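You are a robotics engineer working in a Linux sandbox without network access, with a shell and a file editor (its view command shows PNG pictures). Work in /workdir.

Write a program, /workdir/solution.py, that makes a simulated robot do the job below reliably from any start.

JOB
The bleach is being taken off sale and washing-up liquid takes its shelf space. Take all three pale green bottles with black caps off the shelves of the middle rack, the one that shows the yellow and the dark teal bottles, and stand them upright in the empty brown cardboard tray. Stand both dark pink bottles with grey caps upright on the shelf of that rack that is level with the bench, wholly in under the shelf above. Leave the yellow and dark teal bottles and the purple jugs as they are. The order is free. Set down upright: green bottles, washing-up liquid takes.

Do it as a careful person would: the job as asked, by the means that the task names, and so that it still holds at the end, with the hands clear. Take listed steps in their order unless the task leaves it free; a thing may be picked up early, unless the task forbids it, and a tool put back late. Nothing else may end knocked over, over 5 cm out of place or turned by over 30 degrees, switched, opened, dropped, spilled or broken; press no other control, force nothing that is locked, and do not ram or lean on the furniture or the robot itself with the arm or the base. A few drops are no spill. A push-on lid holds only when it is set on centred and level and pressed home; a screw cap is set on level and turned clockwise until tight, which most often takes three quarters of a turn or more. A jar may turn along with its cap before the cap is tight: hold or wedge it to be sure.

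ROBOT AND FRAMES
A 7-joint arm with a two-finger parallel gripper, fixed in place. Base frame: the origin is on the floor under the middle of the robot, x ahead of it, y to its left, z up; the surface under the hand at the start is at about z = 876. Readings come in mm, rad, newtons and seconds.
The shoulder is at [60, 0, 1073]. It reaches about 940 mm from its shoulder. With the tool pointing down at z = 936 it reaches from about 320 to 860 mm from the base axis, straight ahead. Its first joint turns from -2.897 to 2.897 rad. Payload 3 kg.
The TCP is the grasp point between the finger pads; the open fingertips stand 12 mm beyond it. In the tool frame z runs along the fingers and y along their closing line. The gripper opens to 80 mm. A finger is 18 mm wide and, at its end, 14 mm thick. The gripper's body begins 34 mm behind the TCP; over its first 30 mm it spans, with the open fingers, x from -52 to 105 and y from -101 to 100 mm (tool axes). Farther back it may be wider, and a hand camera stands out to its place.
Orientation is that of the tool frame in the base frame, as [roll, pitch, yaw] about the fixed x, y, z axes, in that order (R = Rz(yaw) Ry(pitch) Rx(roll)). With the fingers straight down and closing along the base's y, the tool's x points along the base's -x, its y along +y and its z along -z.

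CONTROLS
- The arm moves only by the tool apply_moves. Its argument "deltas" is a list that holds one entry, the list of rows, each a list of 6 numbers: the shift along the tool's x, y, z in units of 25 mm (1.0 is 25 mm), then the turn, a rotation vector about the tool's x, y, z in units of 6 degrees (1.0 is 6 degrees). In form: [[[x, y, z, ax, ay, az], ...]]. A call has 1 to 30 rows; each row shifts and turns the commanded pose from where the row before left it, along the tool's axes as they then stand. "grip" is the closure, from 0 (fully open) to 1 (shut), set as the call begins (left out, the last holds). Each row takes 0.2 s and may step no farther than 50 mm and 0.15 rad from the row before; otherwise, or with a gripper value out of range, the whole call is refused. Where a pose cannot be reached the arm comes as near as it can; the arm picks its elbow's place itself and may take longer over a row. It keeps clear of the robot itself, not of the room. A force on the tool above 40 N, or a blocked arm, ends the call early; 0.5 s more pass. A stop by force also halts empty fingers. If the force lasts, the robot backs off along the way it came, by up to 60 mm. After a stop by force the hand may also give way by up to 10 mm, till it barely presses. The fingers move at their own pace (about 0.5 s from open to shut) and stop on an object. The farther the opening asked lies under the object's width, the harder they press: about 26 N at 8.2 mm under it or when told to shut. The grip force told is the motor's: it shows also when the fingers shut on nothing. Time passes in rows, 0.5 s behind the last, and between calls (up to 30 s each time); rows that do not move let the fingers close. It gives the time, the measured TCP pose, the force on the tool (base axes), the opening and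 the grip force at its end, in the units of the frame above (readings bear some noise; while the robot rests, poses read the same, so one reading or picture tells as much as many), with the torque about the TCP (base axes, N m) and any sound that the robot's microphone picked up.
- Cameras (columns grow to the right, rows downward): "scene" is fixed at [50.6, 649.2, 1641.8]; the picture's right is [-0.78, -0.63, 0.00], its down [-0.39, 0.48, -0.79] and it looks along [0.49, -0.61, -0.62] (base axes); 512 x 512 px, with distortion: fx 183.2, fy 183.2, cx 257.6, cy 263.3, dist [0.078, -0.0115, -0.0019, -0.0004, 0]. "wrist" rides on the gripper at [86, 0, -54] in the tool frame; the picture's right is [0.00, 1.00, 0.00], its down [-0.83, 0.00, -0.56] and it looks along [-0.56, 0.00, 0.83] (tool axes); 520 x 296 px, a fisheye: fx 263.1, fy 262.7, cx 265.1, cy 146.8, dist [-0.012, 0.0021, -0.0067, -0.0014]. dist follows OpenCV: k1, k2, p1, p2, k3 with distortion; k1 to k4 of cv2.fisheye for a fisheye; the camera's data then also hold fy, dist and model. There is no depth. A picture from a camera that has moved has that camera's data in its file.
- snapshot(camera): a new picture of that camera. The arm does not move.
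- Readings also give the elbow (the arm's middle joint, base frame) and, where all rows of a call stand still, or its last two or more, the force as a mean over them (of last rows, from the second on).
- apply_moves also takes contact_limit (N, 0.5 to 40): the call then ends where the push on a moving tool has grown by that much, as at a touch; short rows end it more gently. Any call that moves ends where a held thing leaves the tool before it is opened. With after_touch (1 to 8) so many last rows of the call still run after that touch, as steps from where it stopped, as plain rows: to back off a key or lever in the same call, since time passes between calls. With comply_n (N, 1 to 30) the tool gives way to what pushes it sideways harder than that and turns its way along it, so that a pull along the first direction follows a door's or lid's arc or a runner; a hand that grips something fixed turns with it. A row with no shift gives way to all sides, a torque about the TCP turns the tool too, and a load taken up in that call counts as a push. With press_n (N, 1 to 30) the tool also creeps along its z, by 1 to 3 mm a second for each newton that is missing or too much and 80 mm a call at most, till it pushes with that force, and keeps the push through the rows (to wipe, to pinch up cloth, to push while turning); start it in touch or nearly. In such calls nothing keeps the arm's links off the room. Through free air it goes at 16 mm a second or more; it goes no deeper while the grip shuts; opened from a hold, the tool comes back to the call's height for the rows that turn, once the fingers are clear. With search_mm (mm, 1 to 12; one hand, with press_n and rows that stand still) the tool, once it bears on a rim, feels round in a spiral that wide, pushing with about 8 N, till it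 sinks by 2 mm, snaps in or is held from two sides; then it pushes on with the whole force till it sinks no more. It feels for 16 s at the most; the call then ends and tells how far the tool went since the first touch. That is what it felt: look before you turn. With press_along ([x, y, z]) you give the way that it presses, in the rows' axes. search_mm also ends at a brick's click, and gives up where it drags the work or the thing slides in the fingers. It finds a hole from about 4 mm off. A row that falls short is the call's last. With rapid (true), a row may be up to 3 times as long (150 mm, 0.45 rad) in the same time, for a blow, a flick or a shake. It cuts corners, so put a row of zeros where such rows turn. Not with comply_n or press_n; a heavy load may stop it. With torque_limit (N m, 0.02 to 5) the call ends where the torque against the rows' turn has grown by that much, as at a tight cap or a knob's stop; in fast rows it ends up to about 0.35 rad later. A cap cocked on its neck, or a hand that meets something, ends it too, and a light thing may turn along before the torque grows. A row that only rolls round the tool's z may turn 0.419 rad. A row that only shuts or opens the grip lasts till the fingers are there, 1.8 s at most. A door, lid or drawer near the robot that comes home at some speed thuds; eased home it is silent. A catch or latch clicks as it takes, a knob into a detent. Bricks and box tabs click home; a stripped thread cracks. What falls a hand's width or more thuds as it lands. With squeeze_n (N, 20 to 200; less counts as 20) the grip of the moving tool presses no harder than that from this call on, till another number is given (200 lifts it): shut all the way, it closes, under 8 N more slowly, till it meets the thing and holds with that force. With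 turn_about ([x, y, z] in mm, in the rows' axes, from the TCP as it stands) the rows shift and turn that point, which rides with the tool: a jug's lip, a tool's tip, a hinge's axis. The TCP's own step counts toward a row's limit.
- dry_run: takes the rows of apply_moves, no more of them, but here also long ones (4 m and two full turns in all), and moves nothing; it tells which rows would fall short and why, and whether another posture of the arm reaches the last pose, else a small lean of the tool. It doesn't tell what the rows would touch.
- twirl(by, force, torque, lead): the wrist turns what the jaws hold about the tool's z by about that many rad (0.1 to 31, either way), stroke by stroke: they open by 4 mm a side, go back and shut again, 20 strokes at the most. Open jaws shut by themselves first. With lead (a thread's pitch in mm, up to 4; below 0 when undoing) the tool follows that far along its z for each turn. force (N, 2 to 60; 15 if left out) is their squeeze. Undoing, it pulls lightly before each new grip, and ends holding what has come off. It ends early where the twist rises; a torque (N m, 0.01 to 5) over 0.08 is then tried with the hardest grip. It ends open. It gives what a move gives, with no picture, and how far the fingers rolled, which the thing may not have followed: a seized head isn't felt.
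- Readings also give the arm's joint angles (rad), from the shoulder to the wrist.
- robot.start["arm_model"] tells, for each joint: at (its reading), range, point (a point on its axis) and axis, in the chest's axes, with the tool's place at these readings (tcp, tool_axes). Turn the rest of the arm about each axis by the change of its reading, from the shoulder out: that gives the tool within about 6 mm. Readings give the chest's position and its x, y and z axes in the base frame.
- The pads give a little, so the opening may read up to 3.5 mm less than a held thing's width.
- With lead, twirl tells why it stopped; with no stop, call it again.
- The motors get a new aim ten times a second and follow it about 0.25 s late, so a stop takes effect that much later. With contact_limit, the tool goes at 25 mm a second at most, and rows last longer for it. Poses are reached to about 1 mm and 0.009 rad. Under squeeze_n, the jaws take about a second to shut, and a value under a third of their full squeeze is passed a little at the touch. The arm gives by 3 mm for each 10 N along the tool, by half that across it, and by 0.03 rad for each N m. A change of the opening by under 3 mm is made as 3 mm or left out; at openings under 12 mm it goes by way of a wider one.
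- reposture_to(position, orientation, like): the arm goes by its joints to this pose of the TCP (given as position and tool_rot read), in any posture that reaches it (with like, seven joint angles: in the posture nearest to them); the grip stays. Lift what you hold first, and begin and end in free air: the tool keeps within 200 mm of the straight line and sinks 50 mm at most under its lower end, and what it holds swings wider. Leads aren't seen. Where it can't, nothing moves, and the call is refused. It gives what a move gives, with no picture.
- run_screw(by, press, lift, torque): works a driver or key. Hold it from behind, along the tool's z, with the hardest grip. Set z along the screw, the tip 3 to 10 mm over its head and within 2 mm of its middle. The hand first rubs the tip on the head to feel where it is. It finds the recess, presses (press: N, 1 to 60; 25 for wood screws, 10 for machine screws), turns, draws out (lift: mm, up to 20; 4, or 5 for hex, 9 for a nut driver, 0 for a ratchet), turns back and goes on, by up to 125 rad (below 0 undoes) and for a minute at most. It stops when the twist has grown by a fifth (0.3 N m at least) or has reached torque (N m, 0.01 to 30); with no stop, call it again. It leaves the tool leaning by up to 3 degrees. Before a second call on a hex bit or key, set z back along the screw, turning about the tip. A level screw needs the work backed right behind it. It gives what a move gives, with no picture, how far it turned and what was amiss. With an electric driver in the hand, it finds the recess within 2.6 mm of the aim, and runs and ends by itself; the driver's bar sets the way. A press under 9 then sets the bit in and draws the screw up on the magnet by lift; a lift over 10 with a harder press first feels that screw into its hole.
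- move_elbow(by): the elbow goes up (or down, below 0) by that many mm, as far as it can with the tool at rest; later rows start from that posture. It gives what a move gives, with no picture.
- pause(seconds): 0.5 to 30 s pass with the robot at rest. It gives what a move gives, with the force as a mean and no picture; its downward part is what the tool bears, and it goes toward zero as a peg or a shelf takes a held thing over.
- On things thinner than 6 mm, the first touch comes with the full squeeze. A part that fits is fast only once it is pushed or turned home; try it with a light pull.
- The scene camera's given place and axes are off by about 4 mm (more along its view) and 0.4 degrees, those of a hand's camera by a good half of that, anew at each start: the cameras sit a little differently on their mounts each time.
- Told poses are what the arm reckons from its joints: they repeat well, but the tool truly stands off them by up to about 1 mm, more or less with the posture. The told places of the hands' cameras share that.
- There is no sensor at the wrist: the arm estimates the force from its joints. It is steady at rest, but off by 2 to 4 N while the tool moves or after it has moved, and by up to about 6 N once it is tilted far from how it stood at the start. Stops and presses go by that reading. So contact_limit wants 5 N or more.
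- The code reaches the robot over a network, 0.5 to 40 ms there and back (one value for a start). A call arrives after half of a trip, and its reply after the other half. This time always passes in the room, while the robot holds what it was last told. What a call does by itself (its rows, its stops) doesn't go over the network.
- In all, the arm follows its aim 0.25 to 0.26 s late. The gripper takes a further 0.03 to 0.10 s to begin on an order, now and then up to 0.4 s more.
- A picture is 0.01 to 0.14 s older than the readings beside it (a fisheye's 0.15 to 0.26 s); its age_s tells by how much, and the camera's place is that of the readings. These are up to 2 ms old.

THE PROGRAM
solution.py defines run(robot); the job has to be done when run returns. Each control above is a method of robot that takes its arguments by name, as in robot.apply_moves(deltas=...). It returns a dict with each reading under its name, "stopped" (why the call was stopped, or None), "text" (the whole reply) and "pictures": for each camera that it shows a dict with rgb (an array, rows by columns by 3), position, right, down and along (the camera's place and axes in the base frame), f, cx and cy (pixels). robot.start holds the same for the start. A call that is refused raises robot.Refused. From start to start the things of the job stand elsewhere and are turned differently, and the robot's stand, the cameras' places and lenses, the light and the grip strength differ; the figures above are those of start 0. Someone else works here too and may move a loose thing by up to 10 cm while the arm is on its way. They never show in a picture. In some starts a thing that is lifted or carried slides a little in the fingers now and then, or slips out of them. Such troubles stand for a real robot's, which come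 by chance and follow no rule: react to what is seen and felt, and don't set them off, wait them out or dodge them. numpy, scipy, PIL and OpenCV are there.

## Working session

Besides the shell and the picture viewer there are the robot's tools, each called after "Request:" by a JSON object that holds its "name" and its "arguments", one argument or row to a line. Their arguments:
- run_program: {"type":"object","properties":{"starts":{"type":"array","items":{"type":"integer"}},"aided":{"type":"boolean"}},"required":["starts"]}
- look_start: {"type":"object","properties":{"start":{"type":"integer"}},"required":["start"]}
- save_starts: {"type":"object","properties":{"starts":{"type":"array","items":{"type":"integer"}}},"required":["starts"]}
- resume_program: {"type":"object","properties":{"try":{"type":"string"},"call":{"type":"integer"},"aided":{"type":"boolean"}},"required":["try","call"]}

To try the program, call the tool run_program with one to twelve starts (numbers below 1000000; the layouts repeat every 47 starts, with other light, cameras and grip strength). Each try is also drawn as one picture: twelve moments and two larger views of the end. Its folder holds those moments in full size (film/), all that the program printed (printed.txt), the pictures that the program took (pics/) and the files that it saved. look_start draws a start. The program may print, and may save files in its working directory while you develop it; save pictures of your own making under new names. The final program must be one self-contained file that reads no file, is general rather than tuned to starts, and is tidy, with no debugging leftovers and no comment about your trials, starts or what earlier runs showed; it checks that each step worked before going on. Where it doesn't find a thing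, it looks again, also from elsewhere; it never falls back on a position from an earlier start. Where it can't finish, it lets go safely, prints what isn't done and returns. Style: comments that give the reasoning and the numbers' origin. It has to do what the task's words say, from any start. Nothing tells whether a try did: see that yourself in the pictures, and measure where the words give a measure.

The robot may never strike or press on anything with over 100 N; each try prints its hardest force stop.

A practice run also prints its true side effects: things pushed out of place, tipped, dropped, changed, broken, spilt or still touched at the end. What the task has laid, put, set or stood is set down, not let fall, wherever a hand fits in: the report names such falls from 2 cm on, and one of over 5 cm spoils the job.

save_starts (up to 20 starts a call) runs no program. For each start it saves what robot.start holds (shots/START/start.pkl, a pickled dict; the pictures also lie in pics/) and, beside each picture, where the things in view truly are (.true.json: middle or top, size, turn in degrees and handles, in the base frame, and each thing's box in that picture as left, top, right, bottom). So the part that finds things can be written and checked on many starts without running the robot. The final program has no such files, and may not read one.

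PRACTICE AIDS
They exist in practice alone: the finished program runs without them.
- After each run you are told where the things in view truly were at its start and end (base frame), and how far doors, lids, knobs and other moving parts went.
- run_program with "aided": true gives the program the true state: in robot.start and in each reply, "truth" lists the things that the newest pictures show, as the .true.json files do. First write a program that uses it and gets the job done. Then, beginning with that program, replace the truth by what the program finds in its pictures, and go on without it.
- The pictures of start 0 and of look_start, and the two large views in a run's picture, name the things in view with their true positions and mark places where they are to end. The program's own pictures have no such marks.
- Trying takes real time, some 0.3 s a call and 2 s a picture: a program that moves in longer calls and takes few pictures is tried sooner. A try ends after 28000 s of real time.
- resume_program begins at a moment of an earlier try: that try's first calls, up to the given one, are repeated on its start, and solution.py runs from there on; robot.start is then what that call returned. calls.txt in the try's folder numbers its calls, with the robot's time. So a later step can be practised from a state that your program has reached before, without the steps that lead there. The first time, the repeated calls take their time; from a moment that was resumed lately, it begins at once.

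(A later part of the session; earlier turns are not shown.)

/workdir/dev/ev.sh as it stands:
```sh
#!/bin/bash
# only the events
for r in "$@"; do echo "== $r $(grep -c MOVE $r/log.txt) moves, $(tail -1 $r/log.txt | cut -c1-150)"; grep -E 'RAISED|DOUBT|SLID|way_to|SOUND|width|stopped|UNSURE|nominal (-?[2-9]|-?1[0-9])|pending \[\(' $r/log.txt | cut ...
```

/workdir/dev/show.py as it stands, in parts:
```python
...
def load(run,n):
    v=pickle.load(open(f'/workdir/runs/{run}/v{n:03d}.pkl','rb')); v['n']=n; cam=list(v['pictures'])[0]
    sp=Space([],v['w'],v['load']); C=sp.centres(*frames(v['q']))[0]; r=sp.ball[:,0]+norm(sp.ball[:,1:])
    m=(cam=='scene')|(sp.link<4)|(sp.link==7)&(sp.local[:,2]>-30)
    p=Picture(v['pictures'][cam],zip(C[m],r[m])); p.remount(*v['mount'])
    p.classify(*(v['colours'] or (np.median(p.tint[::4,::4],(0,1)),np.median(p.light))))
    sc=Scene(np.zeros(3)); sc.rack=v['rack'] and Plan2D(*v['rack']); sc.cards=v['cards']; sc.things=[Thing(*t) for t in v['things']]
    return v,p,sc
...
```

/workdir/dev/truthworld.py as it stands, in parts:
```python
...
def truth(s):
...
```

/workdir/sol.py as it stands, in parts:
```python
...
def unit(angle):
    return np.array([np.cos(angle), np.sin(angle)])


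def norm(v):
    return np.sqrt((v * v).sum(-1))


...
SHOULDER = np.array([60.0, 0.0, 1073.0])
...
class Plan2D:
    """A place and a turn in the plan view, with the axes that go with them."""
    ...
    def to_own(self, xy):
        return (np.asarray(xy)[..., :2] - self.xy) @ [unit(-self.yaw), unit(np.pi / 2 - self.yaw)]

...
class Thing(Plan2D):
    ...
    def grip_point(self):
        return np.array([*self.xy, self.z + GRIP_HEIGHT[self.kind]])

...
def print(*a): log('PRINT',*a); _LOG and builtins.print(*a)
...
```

Request:
{"name": "run_program", "arguments": {
  "starts": [59,61,55,64,65,66,67,68,70,71],
  "aided": true
}}

```text
start 59: the program ran to its end; ended at 664 s after 421 calls; force stops 0; side effects: none; picture: runs/022_start59/film.png
truly, at the start (base frame, mm): bleach bottle middle [793.0, -39.0, 976.0], turned 116.0 degrees; tray top [389.0, 222.0, 880.0], turned 34.0 degrees; bleach bottle middle [846.0, 155.0, 976.0], turned -12.0 degrees; bleach bottle middle [720.0, 285.0, 1350.0], turned 121.0 degrees; washing-up liquid bottle middle [280.0, -241.0, 982.0], turned 141.0 degrees; centre rack third shelf top [759.0, 214.0, 876.0], turned -90.0 degrees; washing-up liquid bottle middle [260.0, 543.0, 982.0], turned -22.0 degrees; price card middle [566.0, 431.0, 1583.0], turned -90.0 degrees; bathroom cleaner cap middle [631.0, 316.0, 1475.0], turned -88.0 degrees; bathroom cleaner bottle middle [631.0, 316.0, 1363.0], turned -88.0 degrees
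truly, at the end (base frame, mm): bleach bottle middle [442.0, 313.0, 980.0], turned 98.0 degrees; tray top [389.0, 222.0, 880.0], turned 34.0 degrees; bleach bottle middle [493.0, 234.0, 980.0], turned -32.0 degrees; bleach bottle middle [283.0, 205.0, 980.0], turned -163.0 degrees; washing-up liquid bottle middle [650.0, 269.0, 983.0], turned -99.0 degrees; centre rack third shelf top [759.0, 214.0, 876.0], turned -90.0 degrees; washing-up liquid bottle middle [652.0, -86.0, 982.0], turned -107.0 degrees; price card middle [566.0, -102.0, 1583.0], turned -90.0 degrees; floor cleaner cap middle [628.0, -128.0, 1489.0], turned -98.0 degrees; floor cleaner jug middle [627.0, -134.0, 1371.0], turned -98.0 degrees; lavender washing powder box middle [603.0, -150.0, 1713.0], turned -91.0 degrees; lemon washing powder box middle [601.0, 10.0, 1713.0], turned -89.0 degrees; price card middle [566.0, -205.0, 1215.0], turned -90.0 degrees; lemon washing powder box middle [603.0, 164.0, 1713.0], turned -90.0 degrees; floor cleaner cap middle [835.0, -130.0, 1489.0], turned -94.0 degrees; floor cleaner jug middle [835.0, -136.0, 1371.0], turned -94.0 degrees
truly, parts that move: spray bottle trigger turns from 0 (shut) to 20 (open) degrees: -0 at the start, -0 to -0 on the way, -0 at the end
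Done: all five bottles are seen in their places.

start 61: the program ran to its end; ended at 637 s after 435 calls; force stops 0; side effects: none; picture: runs/022_start61/film.png
truly, at the start (base frame, mm): bleach bottle middle [754.0, 303.0, 976.0], turned 28.0 degrees; tray top [246.0, 441.0, 880.0], turned -170.0 degrees; bleach bottle middle [583.0, 540.0, 976.0], turned 47.0 degrees; bleach bottle middle [507.0, 521.0, 1350.0], turned -22.0 degrees; washing-up liquid bottle middle [711.0, 74.0, 982.0], turned -2.0 degrees; centre rack third shelf top [597.0, 617.0, 876.0], turned -45.0 degrees; washing-up liquid bottle middle [15.0, 569.0, 982.0], turned 30.0 degrees; bleach cap middle [507.0, 521.0, 1446.0], turned -22.0 degrees; bathroom cleaner cap middle [435.0, 599.0, 1475.0], turned -43.0 degrees; price card middle [308.0, 635.0, 1583.0], turned -45.0 degrees; bathroom cleaner bottle middle [435.0, 599.0, 1363.0], turned -43.0 degrees; lemon washing powder box middle [523.0, 472.0, 1713.0], turned -45.0 degrees
truly, at the end (base frame, mm): bleach bottle middle [132.0, 470.0, 980.0], turned 118.0 degrees; bleach bottle middle [331.0, 500.0, 980.0], turned 153.0 degrees; bleach bottle middle [254.0, 393.0, 980.0], turned 53.0 degrees; washing-up liquid bottle middle [734.0, 333.0, 982.0], turned 19.0 degrees; centre rack third shelf top [597.0, 617.0, 876.0], turned -45.0 degrees; washing-up liquid bottle middle [525.0, 542.0, 982.0], turned 16.0 degrees; price card middle [685.0, 258.0, 1583.0], turned -45.0 degrees; floor cleaner cap middle [747.0, 283.0, 1489.0], turned -53.0 degrees; floor cleaner jug middle [750.0, 278.0, 1371.0], turned -53.0 degrees; lavender washing powder box middle [745.0, 250.0, 1713.0], turned -45.0 degrees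; lemon washing powder box middle [630.0, 361.0, 1713.0], turned -44.0 degrees; price card middle [757.0, 185.0, 1215.0], turned -45.0 degrees; lemon washing powder box middle [523.0, 472.0, 1713.0], turned -45.0 degrees; floor cleaner cap middle [894.0, 428.0, 1489.0], turned -49.0 degrees; floor cleaner jug middle [898.0, 424.0, 1371.0], turned -49.0 degrees; floor cleaner cap middle [757.0, 581.0, 1489.0], turned -49.0 degrees
truly, parts that move: spray bottle trigger turns from 0 (shut) to 20 (open) degrees: -0 at the start, -0 to -0 on the way, -0 at the end
Looking again: something seems to have been moved.
Done: all five bottles are seen in their places.

start 55: the program ran to its end; ended at 491 s after 336 calls; force stops 0; side effects: none; picture: runs/022_start55/film.png
truly, at the start (base frame, mm): bleach bottle middle [826.0, -322.0, 976.0], turned 173.0 degrees; tray top [441.0, 222.0, 880.0], turned 60.0 degrees; bleach bottle middle [870.0, 59.0, 976.0], turned 5.0 degrees; bleach bottle middle [678.0, 122.0, 1350.0], turned 65.0 degrees; washing-up liquid bottle middle [285.0, -417.0, 982.0], turned -166.0 degrees; centre rack third shelf top [809.0, 164.0, 876.0], turned -90.0 degrees; washing-up liquid bottle middle [312.0, 618.0, 982.0], turned 143.0 degrees; price card middle [616.0, 381.0, 1583.0], turned -90.0 degrees; bathroom cleaner cap middle [681.0, 266.0, 1475.0], turned -88.0 degrees; toilet cleaner cap middle [672.0, 424.0, 1444.0], turned -93.0 degrees; bathroom cleaner bottle middle [681.0, 266.0, 1363.0], turned -88.0 degrees
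truly, at the end (base frame, mm): bleach bottle middle [433.0, 117.0, 980.0], turned 123.0 degrees; tray top [441.0, 222.0, 880.0], turned 60.0 degrees; bleach bottle middle [351.0, 163.0, 980.0], turned -46.0 degrees; bleach bottle middle [448.0, 331.0, 980.0], turned 103.0 degrees; washing-up liquid bottle middle [702.0, -130.0, 982.0], turned -131.0 degrees; centre rack third shelf top [809.0, 164.0, 876.0], turned -90.0 degrees; washing-up liquid bottle middle [704.0, 217.0, 983.0], turned 161.0 degrees; price card middle [616.0, -152.0, 1583.0], turned -90.0 degrees; floor cleaner cap middle [678.0, -178.0, 1489.0], turned -98.0 degrees; floor cleaner jug middle [677.0, -184.0, 1371.0], turned -98.0 degrees; lavender washing powder box middle [653.0, -200.0, 1713.0], turned -91.0 degrees; lemon washing powder box middle [651.0, -40.0, 1713.0], turned -89.0 degrees; price card middle [616.0, -255.0, 1215.0], turned -90.0 degrees; lemon washing powder box middle [653.0, 114.0, 1713.0], turned -90.0 degrees; floor cleaner cap middle [885.0, -180.0, 1489.0], turned -94.0 degrees; floor cleaner jug middle [885.0, -186.0, 1371.0], turned -94.0 degrees
truly, parts that move: spray bottle trigger turns from 0 (shut) to 20 (open) degrees: -0 at the start, -0 to -0 on the way, -0 at the end
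Done: all five bottles are seen in their places.

start 64: the program ran to its end; ended at 530 s after 336 calls; force stops 0; side effects: none; picture: runs/022_start64/film.png
truly, at the start (base frame, mm): bleach bottle middle [898.0, -164.0, 976.0], turned 67.0 degrees; tray top [505.0, 73.0, 880.0], turned 141.0 degrees; bleach bottle middle [900.0, 198.0, 976.0], turned 172.0 degrees; bleach bottle middle [829.0, -206.0, 1350.0], turned 135.0 degrees; washing-up liquid bottle middle [418.0, -477.0, 982.0], turned 157.0 degrees; centre rack third shelf top [909.0, 14.0, 876.0], turned -90.0 degrees; washing-up liquid bottle middle [622.0, 337.0, 982.0], turned 152.0 degrees
truly, at the end (base frame, mm): bleach bottle middle [898.0, -164.0, 976.0], turned 67.0 degrees; tray top [505.0, 73.0, 880.0], turned 141.0 degrees; bleach bottle middle [900.0, 198.0, 976.0], turned 172.0 degrees; bleach bottle middle [555.0, -24.0, 980.0], turned 63.0 degrees; washing-up liquid bottle middle [805.0, -336.0, 983.0], turned 146.0 degrees; centre rack third shelf top [909.0, 14.0, 876.0], turned -90.0 degrees; washing-up liquid bottle middle [805.0, 42.0, 983.0], turned -160.0 degrees; price card middle [716.0, -302.0, 1583.0], turned -90.0 degrees; floor cleaner cap middle [778.0, -328.0, 1489.0], turned -98.0 degrees; floor cleaner jug middle [777.0, -334.0, 1371.0], turned -98.0 degrees; lavender washing powder box middle [753.0, -350.0, 1713.0], turned -91.0 degrees; lemon washing powder box middle [751.0, -190.0, 1713.0], turned -89.0 degrees; price card middle [716.0, -405.0, 1215.0], turned -90.0 degrees; lemon washing powder box middle [753.0, -36.0, 1713.0], turned -90.0 degrees; floor cleaner cap middle [985.0, -330.0, 1489.0], turned -94.0 degrees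; floor cleaner jug middle [985.0, -336.0, 1371.0], turned -94.0 degrees
truly, parts that move: spray bottle trigger turns from 0 (shut) to 20 (open) degrees: -0 at the start, -0 to -0 on the way, -0 at the end
Looking again: something seems to have been moved.
Not done: a green bottle is not in its place; a green bottle is not in its place.

start 65: the program ran to its end; ended at 638 s after 446 calls; force stops 0; side effects: none; picture: runs/022_start65/film.png
truly, at the start (base frame, mm): bleach bottle middle [805.0, 221.0, 976.0], turned -34.0 degrees; tray top [317.0, 358.0, 880.0], turned 143.0 degrees; bleach bottle middle [589.0, 630.0, 976.0], turned -56.0 degrees; bleach bottle middle [612.0, 515.0, 1350.0], turned -95.0 degrees; washing-up liquid bottle middle [735.0, 105.0, 982.0], turned 149.0 degrees; centre rack third shelf top [597.0, 617.0, 876.0], turned -45.0 degrees; washing-up liquid bottle middle [144.0, 511.0, 982.0], turned -3.0 degrees; price card middle [308.0, 635.0, 1583.0], turned -45.0 degrees; bathroom cleaner cap middle [435.0, 599.0, 1475.0], turned -43.0 degrees; washing-up liquid cap middle [144.0, 511.0, 1084.0], turned -3.0 degrees; bathroom cleaner bottle middle [435.0, 599.0, 1363.0], turned -43.0 degrees; toilet cleaner cap middle [316.0, 705.0, 1444.0], turned -48.0 degrees
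truly, at the end (base frame, mm): bleach bottle middle [211.0, 379.0, 980.0], turned -1.0 degrees; bleach bottle middle [293.0, 317.0, 980.0], turned 21.0 degrees; bleach bottle middle [349.0, 395.0, 980.0], turned -12.0 degrees; washing-up liquid bottle middle [488.0, 582.0, 982.0], turned 173.0 degrees; centre rack third shelf top [597.0, 617.0, 876.0], turned -45.0 degrees; washing-up liquid bottle middle [735.0, 333.0, 982.0], turned -118.0 degrees; price card middle [685.0, 258.0, 1583.0], turned -45.0 degrees; floor cleaner cap middle [747.0, 283.0, 1489.0], turned -53.0 degrees; floor cleaner jug middle [750.0, 278.0, 1371.0], turned -53.0 degrees; lavender washing powder box middle [745.0, 250.0, 1713.0], turned -45.0 degrees; lemon washing powder box middle [630.0, 361.0, 1713.0], turned -44.0 degrees; price card middle [757.0, 185.0, 1215.0], turned -45.0 degrees; lemon washing powder box middle [523.0, 472.0, 1713.0], turned -45.0 degrees; floor cleaner cap middle [894.0, 428.0, 1489.0], turned -49.0 degrees; floor cleaner jug middle [898.0, 424.0, 1371.0], turned -49.0 degrees; floor cleaner cap middle [757.0, 581.0, 1489.0], turned -49.0 degrees
truly, parts that move: spray bottle trigger turns from 0 (shut) to 20 (open) degrees: -0 at the start, -0 to -0 on the way, -0 at the end
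Looking again: a bottle slipped out of the fingers.
Done: all five bottles are seen in their places.

start 66: the program ran to its end; ended at 486 s after 325 calls; force stops 0; side effects: none; picture: runs/022_start66/film.png
truly, at the start (base frame, mm): bleach bottle middle [687.0, 524.0, 976.0], turned -169.0 degrees; tray top [214.0, 437.0, 880.0], turned 59.0 degrees; bleach bottle middle [566.0, 629.0, 976.0], turned -129.0 degrees; bleach bottle middle [667.0, 441.0, 1350.0], turned 114.0 degrees; washing-up liquid bottle middle [564.0, 136.0, 982.0], turned 115.0 degrees; centre rack third shelf top [561.0, 653.0, 876.0], turned -45.0 degrees; washing-up liquid bottle middle [122.0, 625.0, 982.0], turned -171.0 degrees; price card middle [273.0, 670.0, 1583.0], turned -45.0 degrees; bathroom cleaner cap middle [399.0, 635.0, 1475.0], turned -43.0 degrees; bathroom cleaner bottle middle [399.0, 635.0, 1363.0], turned -43.0 degrees
truly, at the end (base frame, mm): bleach bottle middle [687.0, 524.0, 976.0], turned -169.0 degrees; tray top [214.0, 437.0, 880.0], turned 59.0 degrees; bleach bottle middle [171.0, 457.0, 980.0], turned -8.0 degrees; bleach bottle middle [307.0, 494.0, 980.0], turned -127.0 degrees; washing-up liquid bottle middle [698.0, 367.0, 982.0], turned 125.0 degrees; centre rack third shelf top [561.0, 653.0, 876.0], turned -45.0 degrees; washing-up liquid bottle middle [450.0, 610.0, 982.0], turned 107.0 degrees; price card middle [649.0, 293.0, 1583.0], turned -45.0 degrees; floor cleaner cap middle [711.0, 318.0, 1489.0], turned -53.0 degrees; floor cleaner jug middle [715.0, 314.0, 1371.0], turned -53.0 degrees; lavender washing powder box middle [709.0, 285.0, 1713.0], turned -45.0 degrees; lemon washing powder box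 middle [595.0, 397.0, 1713.0], turned -44.0 degrees; price card middle [722.0, 220.0, 1215.0], turned -45.0 degrees; lemon washing powder box middle [487.0, 507.0, 1713.0], turned -45.0 degrees; floor cleaner cap middle [859.0, 463.0, 1489.0], turned -49.0 degrees; floor cleaner jug middle [863.0, 459.0, 1371.0], turned -49.0 degrees
truly, parts that move: spray bottle trigger turns from 0 (shut) to 20 (open) degrees: -0 at the start, -0 to -0 on the way, -0 at the end
Not done: a green bottle is not in its place.

start 67: the program ran to its end; ended at 1287 s after 768 calls; force stops 0; side effects: bleach tipped; bleach was dropped, not set down; picture: runs/022_start67/film.png
truly, at the start (base frame, mm): bleach bottle middle [715.0, 339.0, 976.0], turned 27.0 degrees; tray top [129.0, 389.0, 880.0], turned -40.0 degrees; bleach bottle middle [610.0, 655.0, 976.0], turned 63.0 degrees; bleach bottle middle [391.0, 581.0, 1350.0], turned 50.0 degrees; washing-up liquid bottle middle [518.0, -75.0, 982.0], turned 49.0 degrees; centre rack third shelf top [455.0, 688.0, 876.0], turned -45.0 degrees; washing-up liquid bottle middle [37.0, 637.0, 982.0], turned -123.0 degrees; price card middle [543.0, 328.0, 1583.0], turned -45.0 degrees; floor cleaner cap middle [605.0, 354.0, 1489.0], turned -53.0 degrees; bleach cap middle [391.0, 581.0, 1446.0], turned 50.0 degrees; floor cleaner jug middle [609.0, 349.0, 1371.0], turned -53.0 degrees; lemon washing powder box middle [489.0, 432.0, 1713.0], turned -44.0 degrees; lemon washing powder box middle [381.0, 542.0, 1713.0], turned -45.0 degrees; lavender washing powder box middle [603.0, 320.0, 1713.0], turned -45.0 degrees; price card middle [616.0, 256.0, 1215.0], turned -45.0 degrees; bathroom cleaner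 bottle middle [293.0, 670.0, 1363.0], turned -43.0 degrees
truly, at the end (base frame, mm): bleach bottle middle [89.0, 484.0, 980.0], turned 163.0 degrees; tray top [129.0, 389.0, 880.0], turned -40.0 degrees; bleach bottle middle [567.0, 836.0, 911.0], turned 16.0 degrees; bleach bottle middle [238.0, 362.0, 980.0], turned 134.0 degrees; washing-up liquid bottle middle [594.0, 403.0, 982.0], turned 87.0 degrees; washing-up liquid bottle middle [347.0, 648.0, 982.0], turned 153.0 degrees; price card middle [543.0, 328.0, 1583.0], turned -45.0 degrees; floor cleaner cap middle [605.0, 354.0, 1489.0], turned -53.0 degrees; floor cleaner jug middle [609.0, 349.0, 1371.0], turned -53.0 degrees; lavender washing powder box middle [603.0, 320.0, 1713.0], turned -45.0 degrees; price card middle [616.0, 256.0, 1215.0], turned -45.0 degrees; lemon washing powder box middle [489.0, 432.0, 1713.0], turned -44.0 degrees; floor cleaner cap middle [753.0, 499.0, 1489.0], turned -49.0 degrees; floor cleaner jug middle [757.0, 494.0, 1371.0], turned -49.0 degrees; lemon washing powder box middle [381.0, 542.0, 1713.0], turned -45.0 degrees; floor cleaner cap middle [615.0, 652.0, 1489.0], turned -49.0 degrees
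truly, parts that move: spray bottle trigger turns from 0 (shut) to 20 (open) degrees: -0 at the start, -0 to -0 on the way, -0 at the end
Looking again: a bottle slipped out of the fingers.
Looking again: a bottle slipped out of the fingers.
Not done: a green bottle was not found.

start 68: the program ran to its end; ended at 418 s after 296 calls; force stops 0; side effects: none; picture: runs/022_start68/film.png
truly, at the start (base frame, mm): bleach bottle middle [766.0, 74.0, 976.0], turned -54.0 degrees; tray top [325.0, 435.0, 880.0], turned 61.0 degrees; bleach bottle middle [781.0, 481.0, 976.0], turned 37.0 degrees; bleach bottle middle [820.0, 393.0, 1350.0], turned -100.0 degrees; washing-up liquid bottle middle [463.0, 58.0, 982.0], turned -61.0 degrees; centre rack third shelf top [759.0, 414.0, 876.0], turned -90.0 degrees; washing-up liquid bottle middle [288.0, 868.0, 982.0], turned 62.0 degrees; price card middle [566.0, 98.0, 1583.0], turned -90.0 degrees; floor cleaner cap middle [628.0, 72.0, 1489.0], turned -98.0 degrees; floor cleaner jug middle [627.0, 66.0, 1371.0], turned -98.0 degrees; price card middle [566.0, -5.0, 1215.0], turned -90.0 degrees; lavender washing powder box middle [603.0, 50.0, 1713.0], turned -91.0 degrees; washing-up liquid cap middle [463.0, 58.0, 1084.0], turned -61.0 degrees; lemon washing powder box middle [601.0, 210.0, 1713.0], turned -89.0 degrees
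truly, at the end (base frame, mm): bleach bottle middle [285.0, 460.0, 980.0], turned -118.0 degrees; bleach bottle middle [411.0, 499.0, 980.0], turned -4.0 degrees; bleach bottle middle [820.0, 393.0, 1350.0], turned -100.0 degrees; washing-up liquid bottle middle [654.0, 43.0, 983.0], turned -8.0 degrees; centre rack third shelf top [759.0, 414.0, 876.0], turned -90.0 degrees; washing-up liquid bottle middle [647.0, 410.0, 983.0], turned -10.0 degrees; price card middle [566.0, 98.0, 1583.0], turned -90.0 degrees; floor cleaner cap middle [628.0, 72.0, 1489.0], turned -98.0 degrees; floor cleaner jug middle [627.0, 66.0, 1371.0], turned -98.0 degrees; lavender washing powder box middle [603.0, 50.0, 1713.0], turned -91.0 degrees; lemon washing powder box middle [601.0, 210.0, 1713.0], turned -89.0 degrees; price card middle [566.0, -5.0, 1215.0], turned -90.0 degrees; lemon washing powder box middle [603.0, 364.0, 1713.0], turned -90.0 degrees; floor cleaner cap middle [835.0, 70.0, 1489.0], turned -94.0 degrees; floor cleaner jug middle [835.0, 64.0, 1371.0], turned -94.0 degrees; floor cleaner cap middle [846.0, 276.0, 1489.0], turned -94.0 degrees
truly, parts that move: spray bottle trigger turns from 0 (shut) to 20 (open) degrees: -0 at the start, -0 to -0 on the way, -0 at the end
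Not done: a green bottle is not in its place.

start 70: the program ran to its end; ended at 562 s after 367 calls; force stops 0; side effects: none; picture: runs/022_start70/film.png
truly, at the start (base frame, mm): bleach bottle middle [887.0, -95.0, 976.0], turned 101.0 degrees; tray top [394.0, 212.0, 880.0], turned -86.0 degrees; bleach bottle middle [758.0, 353.0, 976.0], turned -58.0 degrees; bleach bottle middle [680.0, 159.0, 1350.0], turned 173.0 degrees; washing-up liquid bottle middle [371.0, -199.0, 982.0], turned -87.0 degrees; centre rack third shelf top [759.0, 215.0, 876.0], turned -90.0 degrees; washing-up liquid bottle middle [343.0, 632.0, 982.0], turned 41.0 degrees; price card middle [566.0, -102.0, 1583.0], turned -90.0 degrees; floor cleaner cap middle [628.0, -128.0, 1489.0], turned -98.0 degrees; floor cleaner jug middle [627.0, -133.0, 1371.0], turned -98.0 degrees; price card middle [566.0, -205.0, 1215.0], turned -90.0 degrees; washing-up liquid cap middle [371.0, -199.0, 1084.0], turned -87.0 degrees; lavender washing powder box middle [603.0, -150.0, 1713.0], turned -90.0 degrees; lemon washing powder box middle [601.0, 10.0, 1713.0], turned -89.0 degrees
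truly, at the end (base frame, mm): bleach bottle middle [344.0, 208.0, 980.0], turned -180.0 degrees; tray top [394.0, 212.0, 880.0], turned -86.0 degrees; bleach bottle middle [435.0, 312.0, 980.0], turned -26.0 degrees; bleach bottle middle [442.0, 215.0, 980.0], turned -119.0 degrees; washing-up liquid bottle middle [745.0, -209.0, 982.0], turned -24.0 degrees; centre rack third shelf top [759.0, 215.0, 876.0], turned -90.0 degrees; washing-up liquid bottle middle [653.0, 217.0, 983.0], turned 16.0 degrees; price card middle [566.0, -102.0, 1583.0], turned -90.0 degrees; floor cleaner cap middle [628.0, -128.0, 1489.0], turned -98.0 degrees; floor cleaner jug middle [627.0, -133.0, 1371.0], turned -98.0 degrees; lavender washing powder box middle [603.0, -150.0, 1713.0], turned -90.0 degrees; lemon washing powder box middle [601.0, 10.0, 1713.0], turned -89.0 degrees; price card middle [566.0, -205.0, 1215.0], turned -90.0 degrees; lemon washing powder box middle [603.0, 164.0, 1713.0], turned -90.0 degrees; floor cleaner cap middle [835.0, -130.0, 1489.0], turned -94.0 degrees; floor cleaner jug middle [835.0, -135.0, 1371.0], turned -94.0 degrees
truly, parts that move: spray bottle trigger turns from 0 (shut) to 20 (open) degrees: -0 at the start, -0 to -0 on the way, -0 at the end
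Done: all five bottles are seen in their places.

start 71: the program ran to its end; ended at 1033 s after 736 calls; force stops 0; side effects: none; picture: runs/022_start71/film.png
truly, at the start (base frame, mm): bleach bottle middle [455.0, -554.0, 976.0], turned 138.0 degrees; tray top [549.0, 13.0, 880.0], turned -44.0 degrees; bleach bottle middle [805.0, -431.0, 976.0], turned 25.0 degrees; bleach bottle middle [702.0, -286.0, 1350.0], turned 104.0 degrees; washing-up liquid bottle middle [170.0, -404.0, 982.0], turned 4.0 degrees; centre rack third shelf top [759.0, -314.0, 876.0], turned -135.0 degrees; washing-up liquid bottle middle [717.0, 314.0, 982.0], turned 1.0 degrees; lemon washing powder box middle [613.0, -240.0, 1713.0], turned -135.0 degrees; lemon washing powder box middle [503.0, -347.0, 1713.0], turned -134.0 degrees; bathroom cleaner cap middle [741.0, -152.0, 1475.0], turned -133.0 degrees; bleach cap middle [702.0, -286.0, 1446.0], turned 104.0 degrees; lemon washing powder box middle [721.0, -129.0, 1713.0], turned -135.0 degrees; bathroom cleaner bottle middle [741.0, -152.0, 1363.0], turned -133.0 degrees; floor cleaner jug middle [420.0, -467.0, 1371.0], turned -143.0 degrees
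truly, at the end (base frame, mm): bleach bottle middle [626.0, -47.0, 980.0], turned 129.0 degrees; tray top [533.0, -2.0, 880.0], turned -49.0 degrees; bleach bottle middle [568.0, 32.0, 980.0], turned 4.0 degrees; bleach bottle middle [488.0, -33.0, 980.0], turned -176.0 degrees; washing-up liquid bottle middle [751.0, -174.0, 982.0], turned 83.0 degrees; centre rack third shelf top [759.0, -314.0, 876.0], turned -135.0 degrees; washing-up liquid bottle middle [472.0, -450.0, 982.0], turned -126.0 degrees; price card middle [399.0, -402.0, 1583.0], turned -135.0 degrees; floor cleaner cap middle [424.0, -464.0, 1489.0], turned -143.0 degrees; floor cleaner jug middle [420.0, -467.0, 1371.0], turned -143.0 degrees; lavender washing powder box middle [391.0, -462.0, 1713.0], turned -135.0 degrees; lemon washing powder box middle [503.0, -347.0, 1713.0], turned -134.0 degrees; price card middle [327.0, -474.0, 1215.0], turned -135.0 degrees; lemon washing powder box middle [613.0, -240.0, 1713.0], turned -135.0 degrees; floor cleaner cap middle [569.0, -612.0, 1489.0], turned -139.0 degrees; floor cleaner jug middle [565.0, -615.0, 1371.0], turned -139.0 degrees
truly, parts that move: spray bottle trigger turns from 0 (shut) to 20 (open) degrees: -0 at the start, -0 to -0 on the way, -0 at the end
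Looking again: a bottle slipped out of the fingers.
Looking again: a bottle slipped out of the fingers.
Done: all five bottles are seen in their places.
```

```bash
cd /workdir && bash dev/ev.sh runs/022_start{59,61,55,64,65,66,67,68,70,71} | cut -c1-190; for r in runs/022_*; do echo $r $(grep hang $r/log.txt | awk '{printf "%s ", $4}'); done
```

```text
== runs/022_start59 6 moves,  663.7 PRINT Done: all five bottles are seen in their places.
 257.6 RAISED follow Strayed the arm cannot keep to its path at [ 237. -216.] 1102.0 F [-2.2 -0.2 -5.1]
 257.6 way_to 1 None cpu 8.1
 257.6 way_to 5 [-125.   98.] cpu 7.6
 392.3 RAISED follow Strayed the arm cannot keep to its path at [-154.  125.] 1479.6 F [-1.5 -0.5  0.8]
 448.2 RAISED follow Strayed the arm cannot keep to its path at [-130.    2.] 1456.3 F [ 0.3 -1.1 -4.4]
 448.2 way_to 1 [-284.  -13.] cpu 0.5
== runs/022_start61 6 moves,  636.6 PRINT Done: all five bottles are seen in their places.
 310.3 DOUBT wrist 67  tcp [ -84. -424.] 1123.1 about [-116. -464.] now [('pink', [-95.0, -472.0], 'err 16.6')]
 326.4 RAISED reach Trouble something seems to have been moved at [-208.   85.] 1077.9 F [-0.4 -0.4 -2.1]
== runs/022_start55 5 moves,  490.8 PRINT Done: all five bottles are seen in their places.
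== runs/022_start64 4 moves,  529.8 PRINT Not done: a green bottle is not in its place; a green bottle is not in its place.
 194.5 DOUBT wrist 34  tcp [-44. 291.] 1114.0 about [-98. 323.] now [('pink', [-87.0, 333.0], 'err 13.5')]
 202.8 RAISED reach Trouble something seems to have been moved at [-168.  -39.] 1079.1 F [ 4.1  2.3 -1.4]
 419.4 no move; pending [('green', [181.0, 183.0]), ('green', [178.0, -179.0])] cpu 5.3
 529.8 no move; pending [('green', [180.0, 183.0]), ('green', [180.0, -180.0])] cpu 5.2
== runs/022_start65 6 moves,  637.5 PRINT Done: all five bottles are seen in their places.
 154.2 stopped stopped in row 6: the held thing left the tool; the commanded pose is now the measured one F [ 1.4 -0.1 -0.2] z 1095.4
 154.2    width 0.0 F [ 1.4 -0.1 -0.2] at [157.  67.] 1095.4
 154.2    SLID [ 35.  -3. -22.] tilt 0 w 0.0 at [157.  67.] 1095.4
 154.2 RAISED follow Slipped a bottle slipped out of the fingers at [157.  67.] 1095.4 F [ 1.4 -0.1 -0.2]
== runs/022_start66 4 moves,  485.8 PRINT Not done: a green bottle is not in its place.
 399.4 no move; pending [('green', [190.0, -181.0])] cpu 3.1
 485.8 no move; pending [('green', [188.0, -178.0])] cpu 2.9
== runs/022_start67 6 moves, 1287.3 PRINT Not done: a green bottle was not found.
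 176.6 stopped stopped in row 5: the held thing left the tool; the commanded pose is now the measured one F [-5.  -1.1  0.3] z 1092.5
 176.6    width 0.0 F [-5.  -1.1  0.3] at [ 276. -134.] 1092.5
 176.6    SLID [  0.   5. -19.] tilt 0 w 0.0 at [ 276. -134.] 1092.5
 176.6 RAISED take Slipped a bottle slipped out of the fingers at [ 276. -134.] 1092.5 F [-5.  -1.1  0.3]
 432.9 stopped stopped in row 8: the held thing left the tool; the commanded pose is now the measured one F [-4.4  0.   0.9] z 1096.0
 432.9    width 0.0 F [-4.4  0.   0.9] at [306. -59.] 1096.0
 432.9 RAISED follow Slipped a bottle slipped out of the fingers at [306. -59.] 1096.0 F [-4.4  0.   0.9]
 434.2 DOUBT scene 68  tcp [306. -59.] 1095.8 about [306. -59.] now []
 523.3 stock 11 pics up to 79 cpu 9.5 robot [-619. -164.] yaw 45.0 goods 14 clutter [(-82.0, -220.0, 50)] MISSING ['green']
 577.3 stock 15 pics up to 83 cpu 4.5 robot [-619. -166.] yaw 44.8 goods 0 clutter [(-82.0, -230.0, 50)] MISSING ['green']
 649.3 stock 22 pics up to 90 cpu 19.9 robot [-619. -167.] yaw 44.7 goods 14 clutter [(-82.0, -230.0, 50)] MISSING ['green']
 712.3 stock 26 pics up to 94 cpu 8.2 robot [-618. -167.] yaw 44.7 goods 0 clutter [(-82.0, -230.0, 50)] MISSING ['green']
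 763.5 stock 33 pics up to 101 cpu 30.1 robot [-618. -166.] yaw 44.9 goods 14 clutter [(-82.0, -230.0, 50)] MISSING ['green']
1056.2 stock 11 pics up to 156 cpu 10.4 robot [-619. -164.] yaw 45.0 goods 14 clutter [(-82.0, -220.0, 50)] MISSING ['green']
1094.2 stock 15 pics up to 160 cpu 4.9 robot [-619. -166.] yaw 44.8 goods 0 clutter [(-82.0, -230.0, 50)] MISSING ['green']
1166.8 stock 22 pics up to 167 cpu 20.8 robot [-618. -166.] yaw 44.8 goods 14 clutter [(-82.0, -230.0, 50)] MISSING ['green']
1210.4 stock 26 pics up to 171 cpu 8.1 robot [-618. -167.] yaw 44.7 goods 0 clutter [(-82.0, -230.0, 50)] MISSING ['green']
1256.6 stock 33 pics up to 178 cpu 29.3 robot [-618. -166.] yaw 44.8 goods 14 clutter [(-82.0, -230.0, 50)] MISSING ['green']
== runs/022_start68 4 moves,  417.9 PRINT Not done: a green bottle is not in its place.
 328.3 no move; pending [('green', [252.0, -22.0])] cpu 1.5
 417.9 no move; pending [('green', [253.0, -22.0])] cpu 3.7
== runs/022_start70 5 moves,  561.7 PRINT Done: all five bottles are seen in their places.
== runs/022_start71 10 moves, 1032.8 PRINT Done: all five bottles are seen in their places.
 160.2 stopped stopped in row 18: the held thing left the tool; the commanded pose is now the measured one F [-1.1 -2.2  3.9] z 1117.0
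 160.2    width 0.0 F [-1.1 -2.2  3.9] at [73.  7.] 1117.0
 160.2    SLID [  6. -31. -43.] tilt 2 w 0.0 at [73.  7.] 1117.0
 160.2 RAISED follow Slipped a bottle slipped out of the fingers at [73.  7.] 1117.0 F [-1.1 -2.2  3.9]
 680.7    put green [-189.  221.] tcp above nominal -5.3 
 717.2 DOUBT scene 151 held tcp [-111.  -20.] 1165.0 about [-237.  125.] now [('tray', [-234.0, 106.0], 'err 50.3')]
 717.2 way_to 0 None cpu 0.0
 717.2 way_to 4 [-198.    5.] cpu 0.2
 728.1    put green [-198.    4.] tcp above nominal -1.7 UNSURE
 836.5 stopped stopped in row 4: the held thing left the tool; the commanded pose is now the measured one F [ 0.2 -0.3 -0.7] z 1106.5
 836.5    width 0.0 F [ 0.2 -0.3 -0.7] at [-192.  227.] 1106.5
 836.5    SLID [ -6. -12. -32.] tilt 1 w 0.0 at [-192.  227.] 1106.5
 836.5 RAISED follow Slipped a bottle slipped out of the fingers at [-192.  227.] 1106.5 F [ 0.2 -0.3 -0.7]
runs/022_start55 -4.0 -4.0 2.0 11.0 1.0 1.0 1.0 0.0 3.0 2.0
runs/022_start59 6.0 -5.0 0.0 -1.0 -1.0 -2.0 -3.0 4.0 3.0 3.0
runs/022_start61 0.0 0.0 5.0 6.0 1.0 0.0 9.0 10.0 0.0 5.0
runs/022_start64 -4.0 -1.0 2.0 2.0 2.0 2.0
runs/022_start65 -2.0 -2.0 0.0 0.0 1.0 2.0 -2.0 -2.0 5.0 5.0 1.0 1.0
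runs/022_start66 -7.0 -3.0 -2.0 2.0 4.0 5.0 7.0 10.0
runs/022_start67 -3.0 -1.0 -5.0 -2.0 -2.0 0.0 -1.0 2.0 2.0 1.0 1.0
runs/022_start68 -3.0 -6.0 1.0 -2.0 2.0 1.0 0.0 0.0
runs/022_start70 2.0 1.0 -1.0 -3.0 2.0 2.0 2.0 9.0 1.0 2.0
runs/022_start71 -4.0 -2.0 0.0 1.0 -1.0 0.0 0.0 0.0 -2.0 -1.0 4.0 4.0 -1.0 -1.0 -4.0 -4.0 -2.0 -3.0 2.0 2.0
```

```bash
cd /workdir && export OMP_NUM_THREADS=1 && cat > dev/t23.py <<'E'
from truthworld import *
for s in range(37):
    try: d,rack,goods,green,pink,tray,cards,clutter=truth(s)
    except Exception as e:
        d,T=tab.load(s); a,o,u,v=tab.rack(T) if s!=25 else (np.pi/4,np.array([399,635])-56*unit(np.pi/4)-102*unit(3*np.pi/4),unit(np.pi/4),0)
        rack=Plan2D(o-7.5*u,a); green=[Thing('green',t['centre'][:2],t['foot_top_z'][0]) for t in T if t['name']=='bleach bottle']
    print(s,int(np.degrees(rack.yaw)),'sh',rack.to_own(SHOULDER).round().astype(int),*[f"{rack.to_own(t.xy).round().astype(int)}{'U' if t.z>1000 else ''}:{norm(t.grip_point()-SHOULDER):.0f}" for t in green])
E
cd dev; python3 t23.py; cd ..; grep -E "MOVE|hang|SLID" runs/022_start67/log.txt | head -14
```

```text
 123.5 MOVE green [ 276. -134.] 876.0 -> [-213.  118.] up [-0.98, 0.0, -0.17] len 236 109 cpu 8.3
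 174.3    hang 27 -3.0 w 29.1
 176.6    SLID [  0.   5. -19.] tilt 0 w 0.0 at [ 276. -134.] 1092.5
 272.7 MOVE green [ 130. -434.] 876.0 -> [-213.  118.] up [-1.0, -0.0, -0.07] len 157 160 cpu 30.1
 340.6    hang 51 -1.0 w 29.9
 343.3    hang 52 -5.0 w 29.9
 372.5 MOVE green [ 277. -131.] 876.0 -> [-298.   12.] up [-0.98, 0.0, -0.17] len 159 134 cpu 17.5
 427.8    hang 66 -2.0 w 29.4
 430.5    hang 67 -2.0 w 29.4
 795.2 MOVE green [ 68. -32.] 1250.0 -> [-195.  -75.] up [-0.87, -0.0, -0.48] len 131 63 cpu 1.6
 827.8    hang 112 0.0 w 29.6
 830.5    hang 113 -1.0 w 29.6
 850.0 MOVE pink [-144.  257.] 876.0 -> [85. 50.] up [-0.87, -0.0, -0.48] len 144 38 cpu 3.1
 887.9    hang 126 2.0 w 30.7Traceback (most recent call last):
  File "/workdir/dev/t23.py", line 3, in <module>
    try: d,rack,goods,green,pink,tray,cards,clutter=truth(s)
                                                    ~~~~~^^^
  File "/workdir/dev/truthworld.py", line 7, in truth
    d,T=tab.load(s)
        ~~~~~~~~^^^
  File "/workdir/tab.py", line 4, in load
    d=pickle.load(open(f'shots/{s}/start.pkl','rb'))
                  ~~~~^^^^^^^^^^^^^^^^^^^^^^^^^^^^^
FileNotFoundError: [Errno 2] No such file or directory: 'shots/0/start.pkl'

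During handling of the above exception, another exception occurred:

Traceback (most recent call last):
  File "/workdir/dev/t23.py", line 5, in <module>
    d,T=tab.load(s); a,o,u,v=tab.rack(T) if s!=25 else (np.pi/4,np.array([399,635])-56*unit(np.pi/4)-102*unit(3*np.pi/4),unit(np.pi/4),0)
        ~~~~~~~~^^^
  File "/workdir/tab.py", line 4, in load
    d=pickle.load(open(f'shots/{s}/start.pkl','rb'))
                  ~~~~^^^^^^^^^^^^^^^^^^^^^^^^^^^^^
FileNotFoundError: [Errno 2] No such file or directory: 'shots/0/start.pkl'
```

```bash
cd /workdir && export OMP_NUM_THREADS=1 && sed -i "s#open(f'shots/#open(f'/workdir/shots/#; s#glob('shots#glob('/workdir/shots#; s#f'shots/#f'/workdir/shots/#" tab.py && python3 dev/t23.py
```

```text
   0.0 PRINT 0 0 sh [-607 -215] [ 239 -437]:875 [ 225 -144]:835 [105 -90]U:814
   0.0 PRINT 1 45 sh [-575   93] [ 171 -471]:935 [265  13]:844 [ 66 -23]U:751
   0.0 PRINT 2 45 sh [-625 -356] [ 240 -472]:873 [243 -71]:913 [  86 -136]U:833
   0.0 PRINT 3 45 sh [-626  -57] [  78 -335]:756 [157 -37]:783 [113 -69]U:829
   0.0 PRINT 4 -45 sh [-525 -172] [ 267 -228]:795 [320 -14]:860 [166  34]U:813
   0.0 PRINT 5 45 sh [-625 -157] [ 145 -443]:822 [221  71]:876 [124 -62]U:843
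   0.0 PRINT 6 0 sh [-607  -15] [ 201 -220]:834 [222 -12]:829 [ 168 -203]U:881
   0.0 PRINT 7 0 sh [-658  -64] [ 179 -350]:885 [ 82 -40]:740 [  42 -162]U:800
   0.0 PRINT 8 0 sh [-557 -165] [ 209 -487]:831 [ 253 -106]:812 [ 61 -43]U:733
   0.0 PRINT 9 0 sh [-607  -15] [ 130 -320]:798 [85 76]:698 [158  11]U:852
   0.0 PRINT 10 0 sh [-557 -265] [ 255 -210]:814 [111  10]:722 [ 178 -220]U:826
   0.0 PRINT 11 0 sh [-558 -264] [ 217 -350]:780 [205 -43]:794 [ 38 -89]U:726
   0.0 PRINT 12 0 sh [-508 -215] [ 225 -254]:734 [278 -60]:801 [152  70]U:811
   0.0 PRINT 13 45 sh [-576   93] [ 133 -443]:888 [305  67]:881 [ 131 -190]U:849
   0.0 PRINT 14 45 sh [-625  -57] [  80 -333]:757 [127 -45]:752 [59 -4]U:782
   0.0 PRINT 15 45 sh [-626  -57] [ 232 -164]:864 [203   8]:831 [  55 -170]U:785
   0.0 PRINT 16 -45 sh [-525 -272] [ 318 -456]:863 [199  27]:784 [ 127 -106]U:771
   0.0 PRINT 17 0 sh [-658  -15] [ 180 -179]:854 [182 183]:863 [ 111 -221]U:880
   0.0 PRINT 18 45 sh [-625  -57] [  58 -427]:777 [195  15]:823 [129 -83]U:843
   0.0 PRINT 19 45 sh [-625 -107] [ 189 -180]:817 [178 -21]:807 [ 116 -225]U:839
   0.0 PRINT 20 45 sh [-575 -207] [ 128 -431]:738 [ 277 -133]:855 [ 70 -30]U:767
   0.0 PRINT 21 0 sh [-508 -415] [ 198 -341]:710 [213  66]:867 [252 -22]U:934Traceback (most recent call last):
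  File "/workdir/dev/t23.py", line 3, in <module>
    try: d,rack,goods,green,pink,tray,cards,clutter=truth(s)
                                                    ~~~~~^^^
  File "/workdir/dev/truthworld.py", line 7, in truth
    d,T=tab.load(s)
        ~~~~~~~~^^^
  File "/workdir/tab.py", line 4, in load
    d=pickle.load(open(f'/workdir/shots/{s}/start.pkl','rb'))
                  ~~~~^^^^^^^^^^^^^^^^^^^^^^^^^^^^^^^^^^^^^^
FileNotFoundError: [Errno 2] No such file or directory: '/workdir/shots/22/start.pkl'

During handling of the above exception, another exception occurred:

Traceback (most recent call last):
  File "/workdir/dev/t23.py", line 5, in <module>
    d,T=tab.load(s); a,o,u,v=tab.rack(T) if s!=25 else (np.pi/4,np.array([399,635])-56*unit(np.pi/4)-102*unit(3*np.pi/4),unit(np.pi/4),0)
        ~~~~~~~~^^^
  File "/workdir/tab.py", line 4, in load
    d=pickle.load(open(f'/workdir/shots/{s}/start.pkl','rb'))
                  ~~~~^^^^^^^^^^^^^^^^^^^^^^^^^^^^^^^^^^^^^^
FileNotFoundError: [Errno 2] No such file or directory: '/workdir/shots/22/start.pkl'
```

```bash
cd /workdir && export OMP_NUM_THREADS=1 && sed -i "s/for s in range(37):/for s in range(23,37):/" dev/t23.py && python3 dev/t23.py | cut -c14-; grep -A3 -B12 "432.9" runs/022_start67/trace.txt | awk '{printf "%s  p %.0f %.0f %.0f F %s %s %s w %s\n",$1,$9,$10,$11,$12,$13,$14,$15}' | tail -9
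```

```text
23 0 sh [-508 -215] [ 319 -310]:832 [190 138]:782 [112 -56]U:742
24 -45 sh [-525 -272] [ 146 -385]:680 [306 -50]:861 [131 -21]U:797
25 45 sh [-625 -107] [ 135 -330]:792 [143 -11]:774 [158 -33]U:871
26 45 sh [-625 -107] [  96 -320]:751 [ 53 -25]:683 [ 164 -163]U:875
27 45 sh [-675  -57] [ 303 -412]:1040 [148  23]:827 [170 -27]U:925
28 45 sh [-625  -57] [ 328 -427]:1023 [235  88]:872 [ 117 -186]U:841
29 0 sh [-657   36] [  57 -456]:867 [126  81]:784 [113 -85]U:865
30 -45 sh [-525 -172] [ 238 -469]:819 [ 190 -214]:716 [ 173 -136]U:794
31 -45 sh [-525 -172] [ 143 -434]:718 [239  48]:795 [ 42 -64]U:688
32 0 sh [-508 -215] [ 134 -432]:678 [123  46]:683 [195 -28]U:818
33 45 sh [-626  -57] [ 214 -417]:913 [279  30]:909 [ 126 -109]U:842
34 -45 sh [-525 -172] [ 233 -364]:782 [171 -42]:708 [ 134 -132]U:759
35 0 sh [-508 -214] [ 250 -365]:773 [230 -77]:751 [180 -90]U:793
36 -45 sh [-576 -222] [ 298 -279]:876 [ 202 -161]:780 [183  -8]U:872
425.5  p 610 656 1074 F -3.8 -0.4 0.9 w 61.9
426.8  p 610 656 1074 F -3.5 -0.3 0.7 w 29.4
427.8  p 610 656 1074 F -3.3 -0.2 0.7 w 29.4
429.4  p 610 656 1088 F -5.1 -2.0 -5.5 w 29.4
430.5  p 611 656 1088 F -5.1 -1.8 -5.5 w 29.4
432.9  p 580 728 1096 F -4.4 0.0 0.9 w 0.0
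434.2  p 580 728 1096 F -4.7 0.5 0.9 w 61.6
435.6  p 580 728 1096 F -5.0 -0.5 1.0 w 61.6
443.0  p 410 390 1143 F -4.2 -1.5 0.9 w 61.6
```

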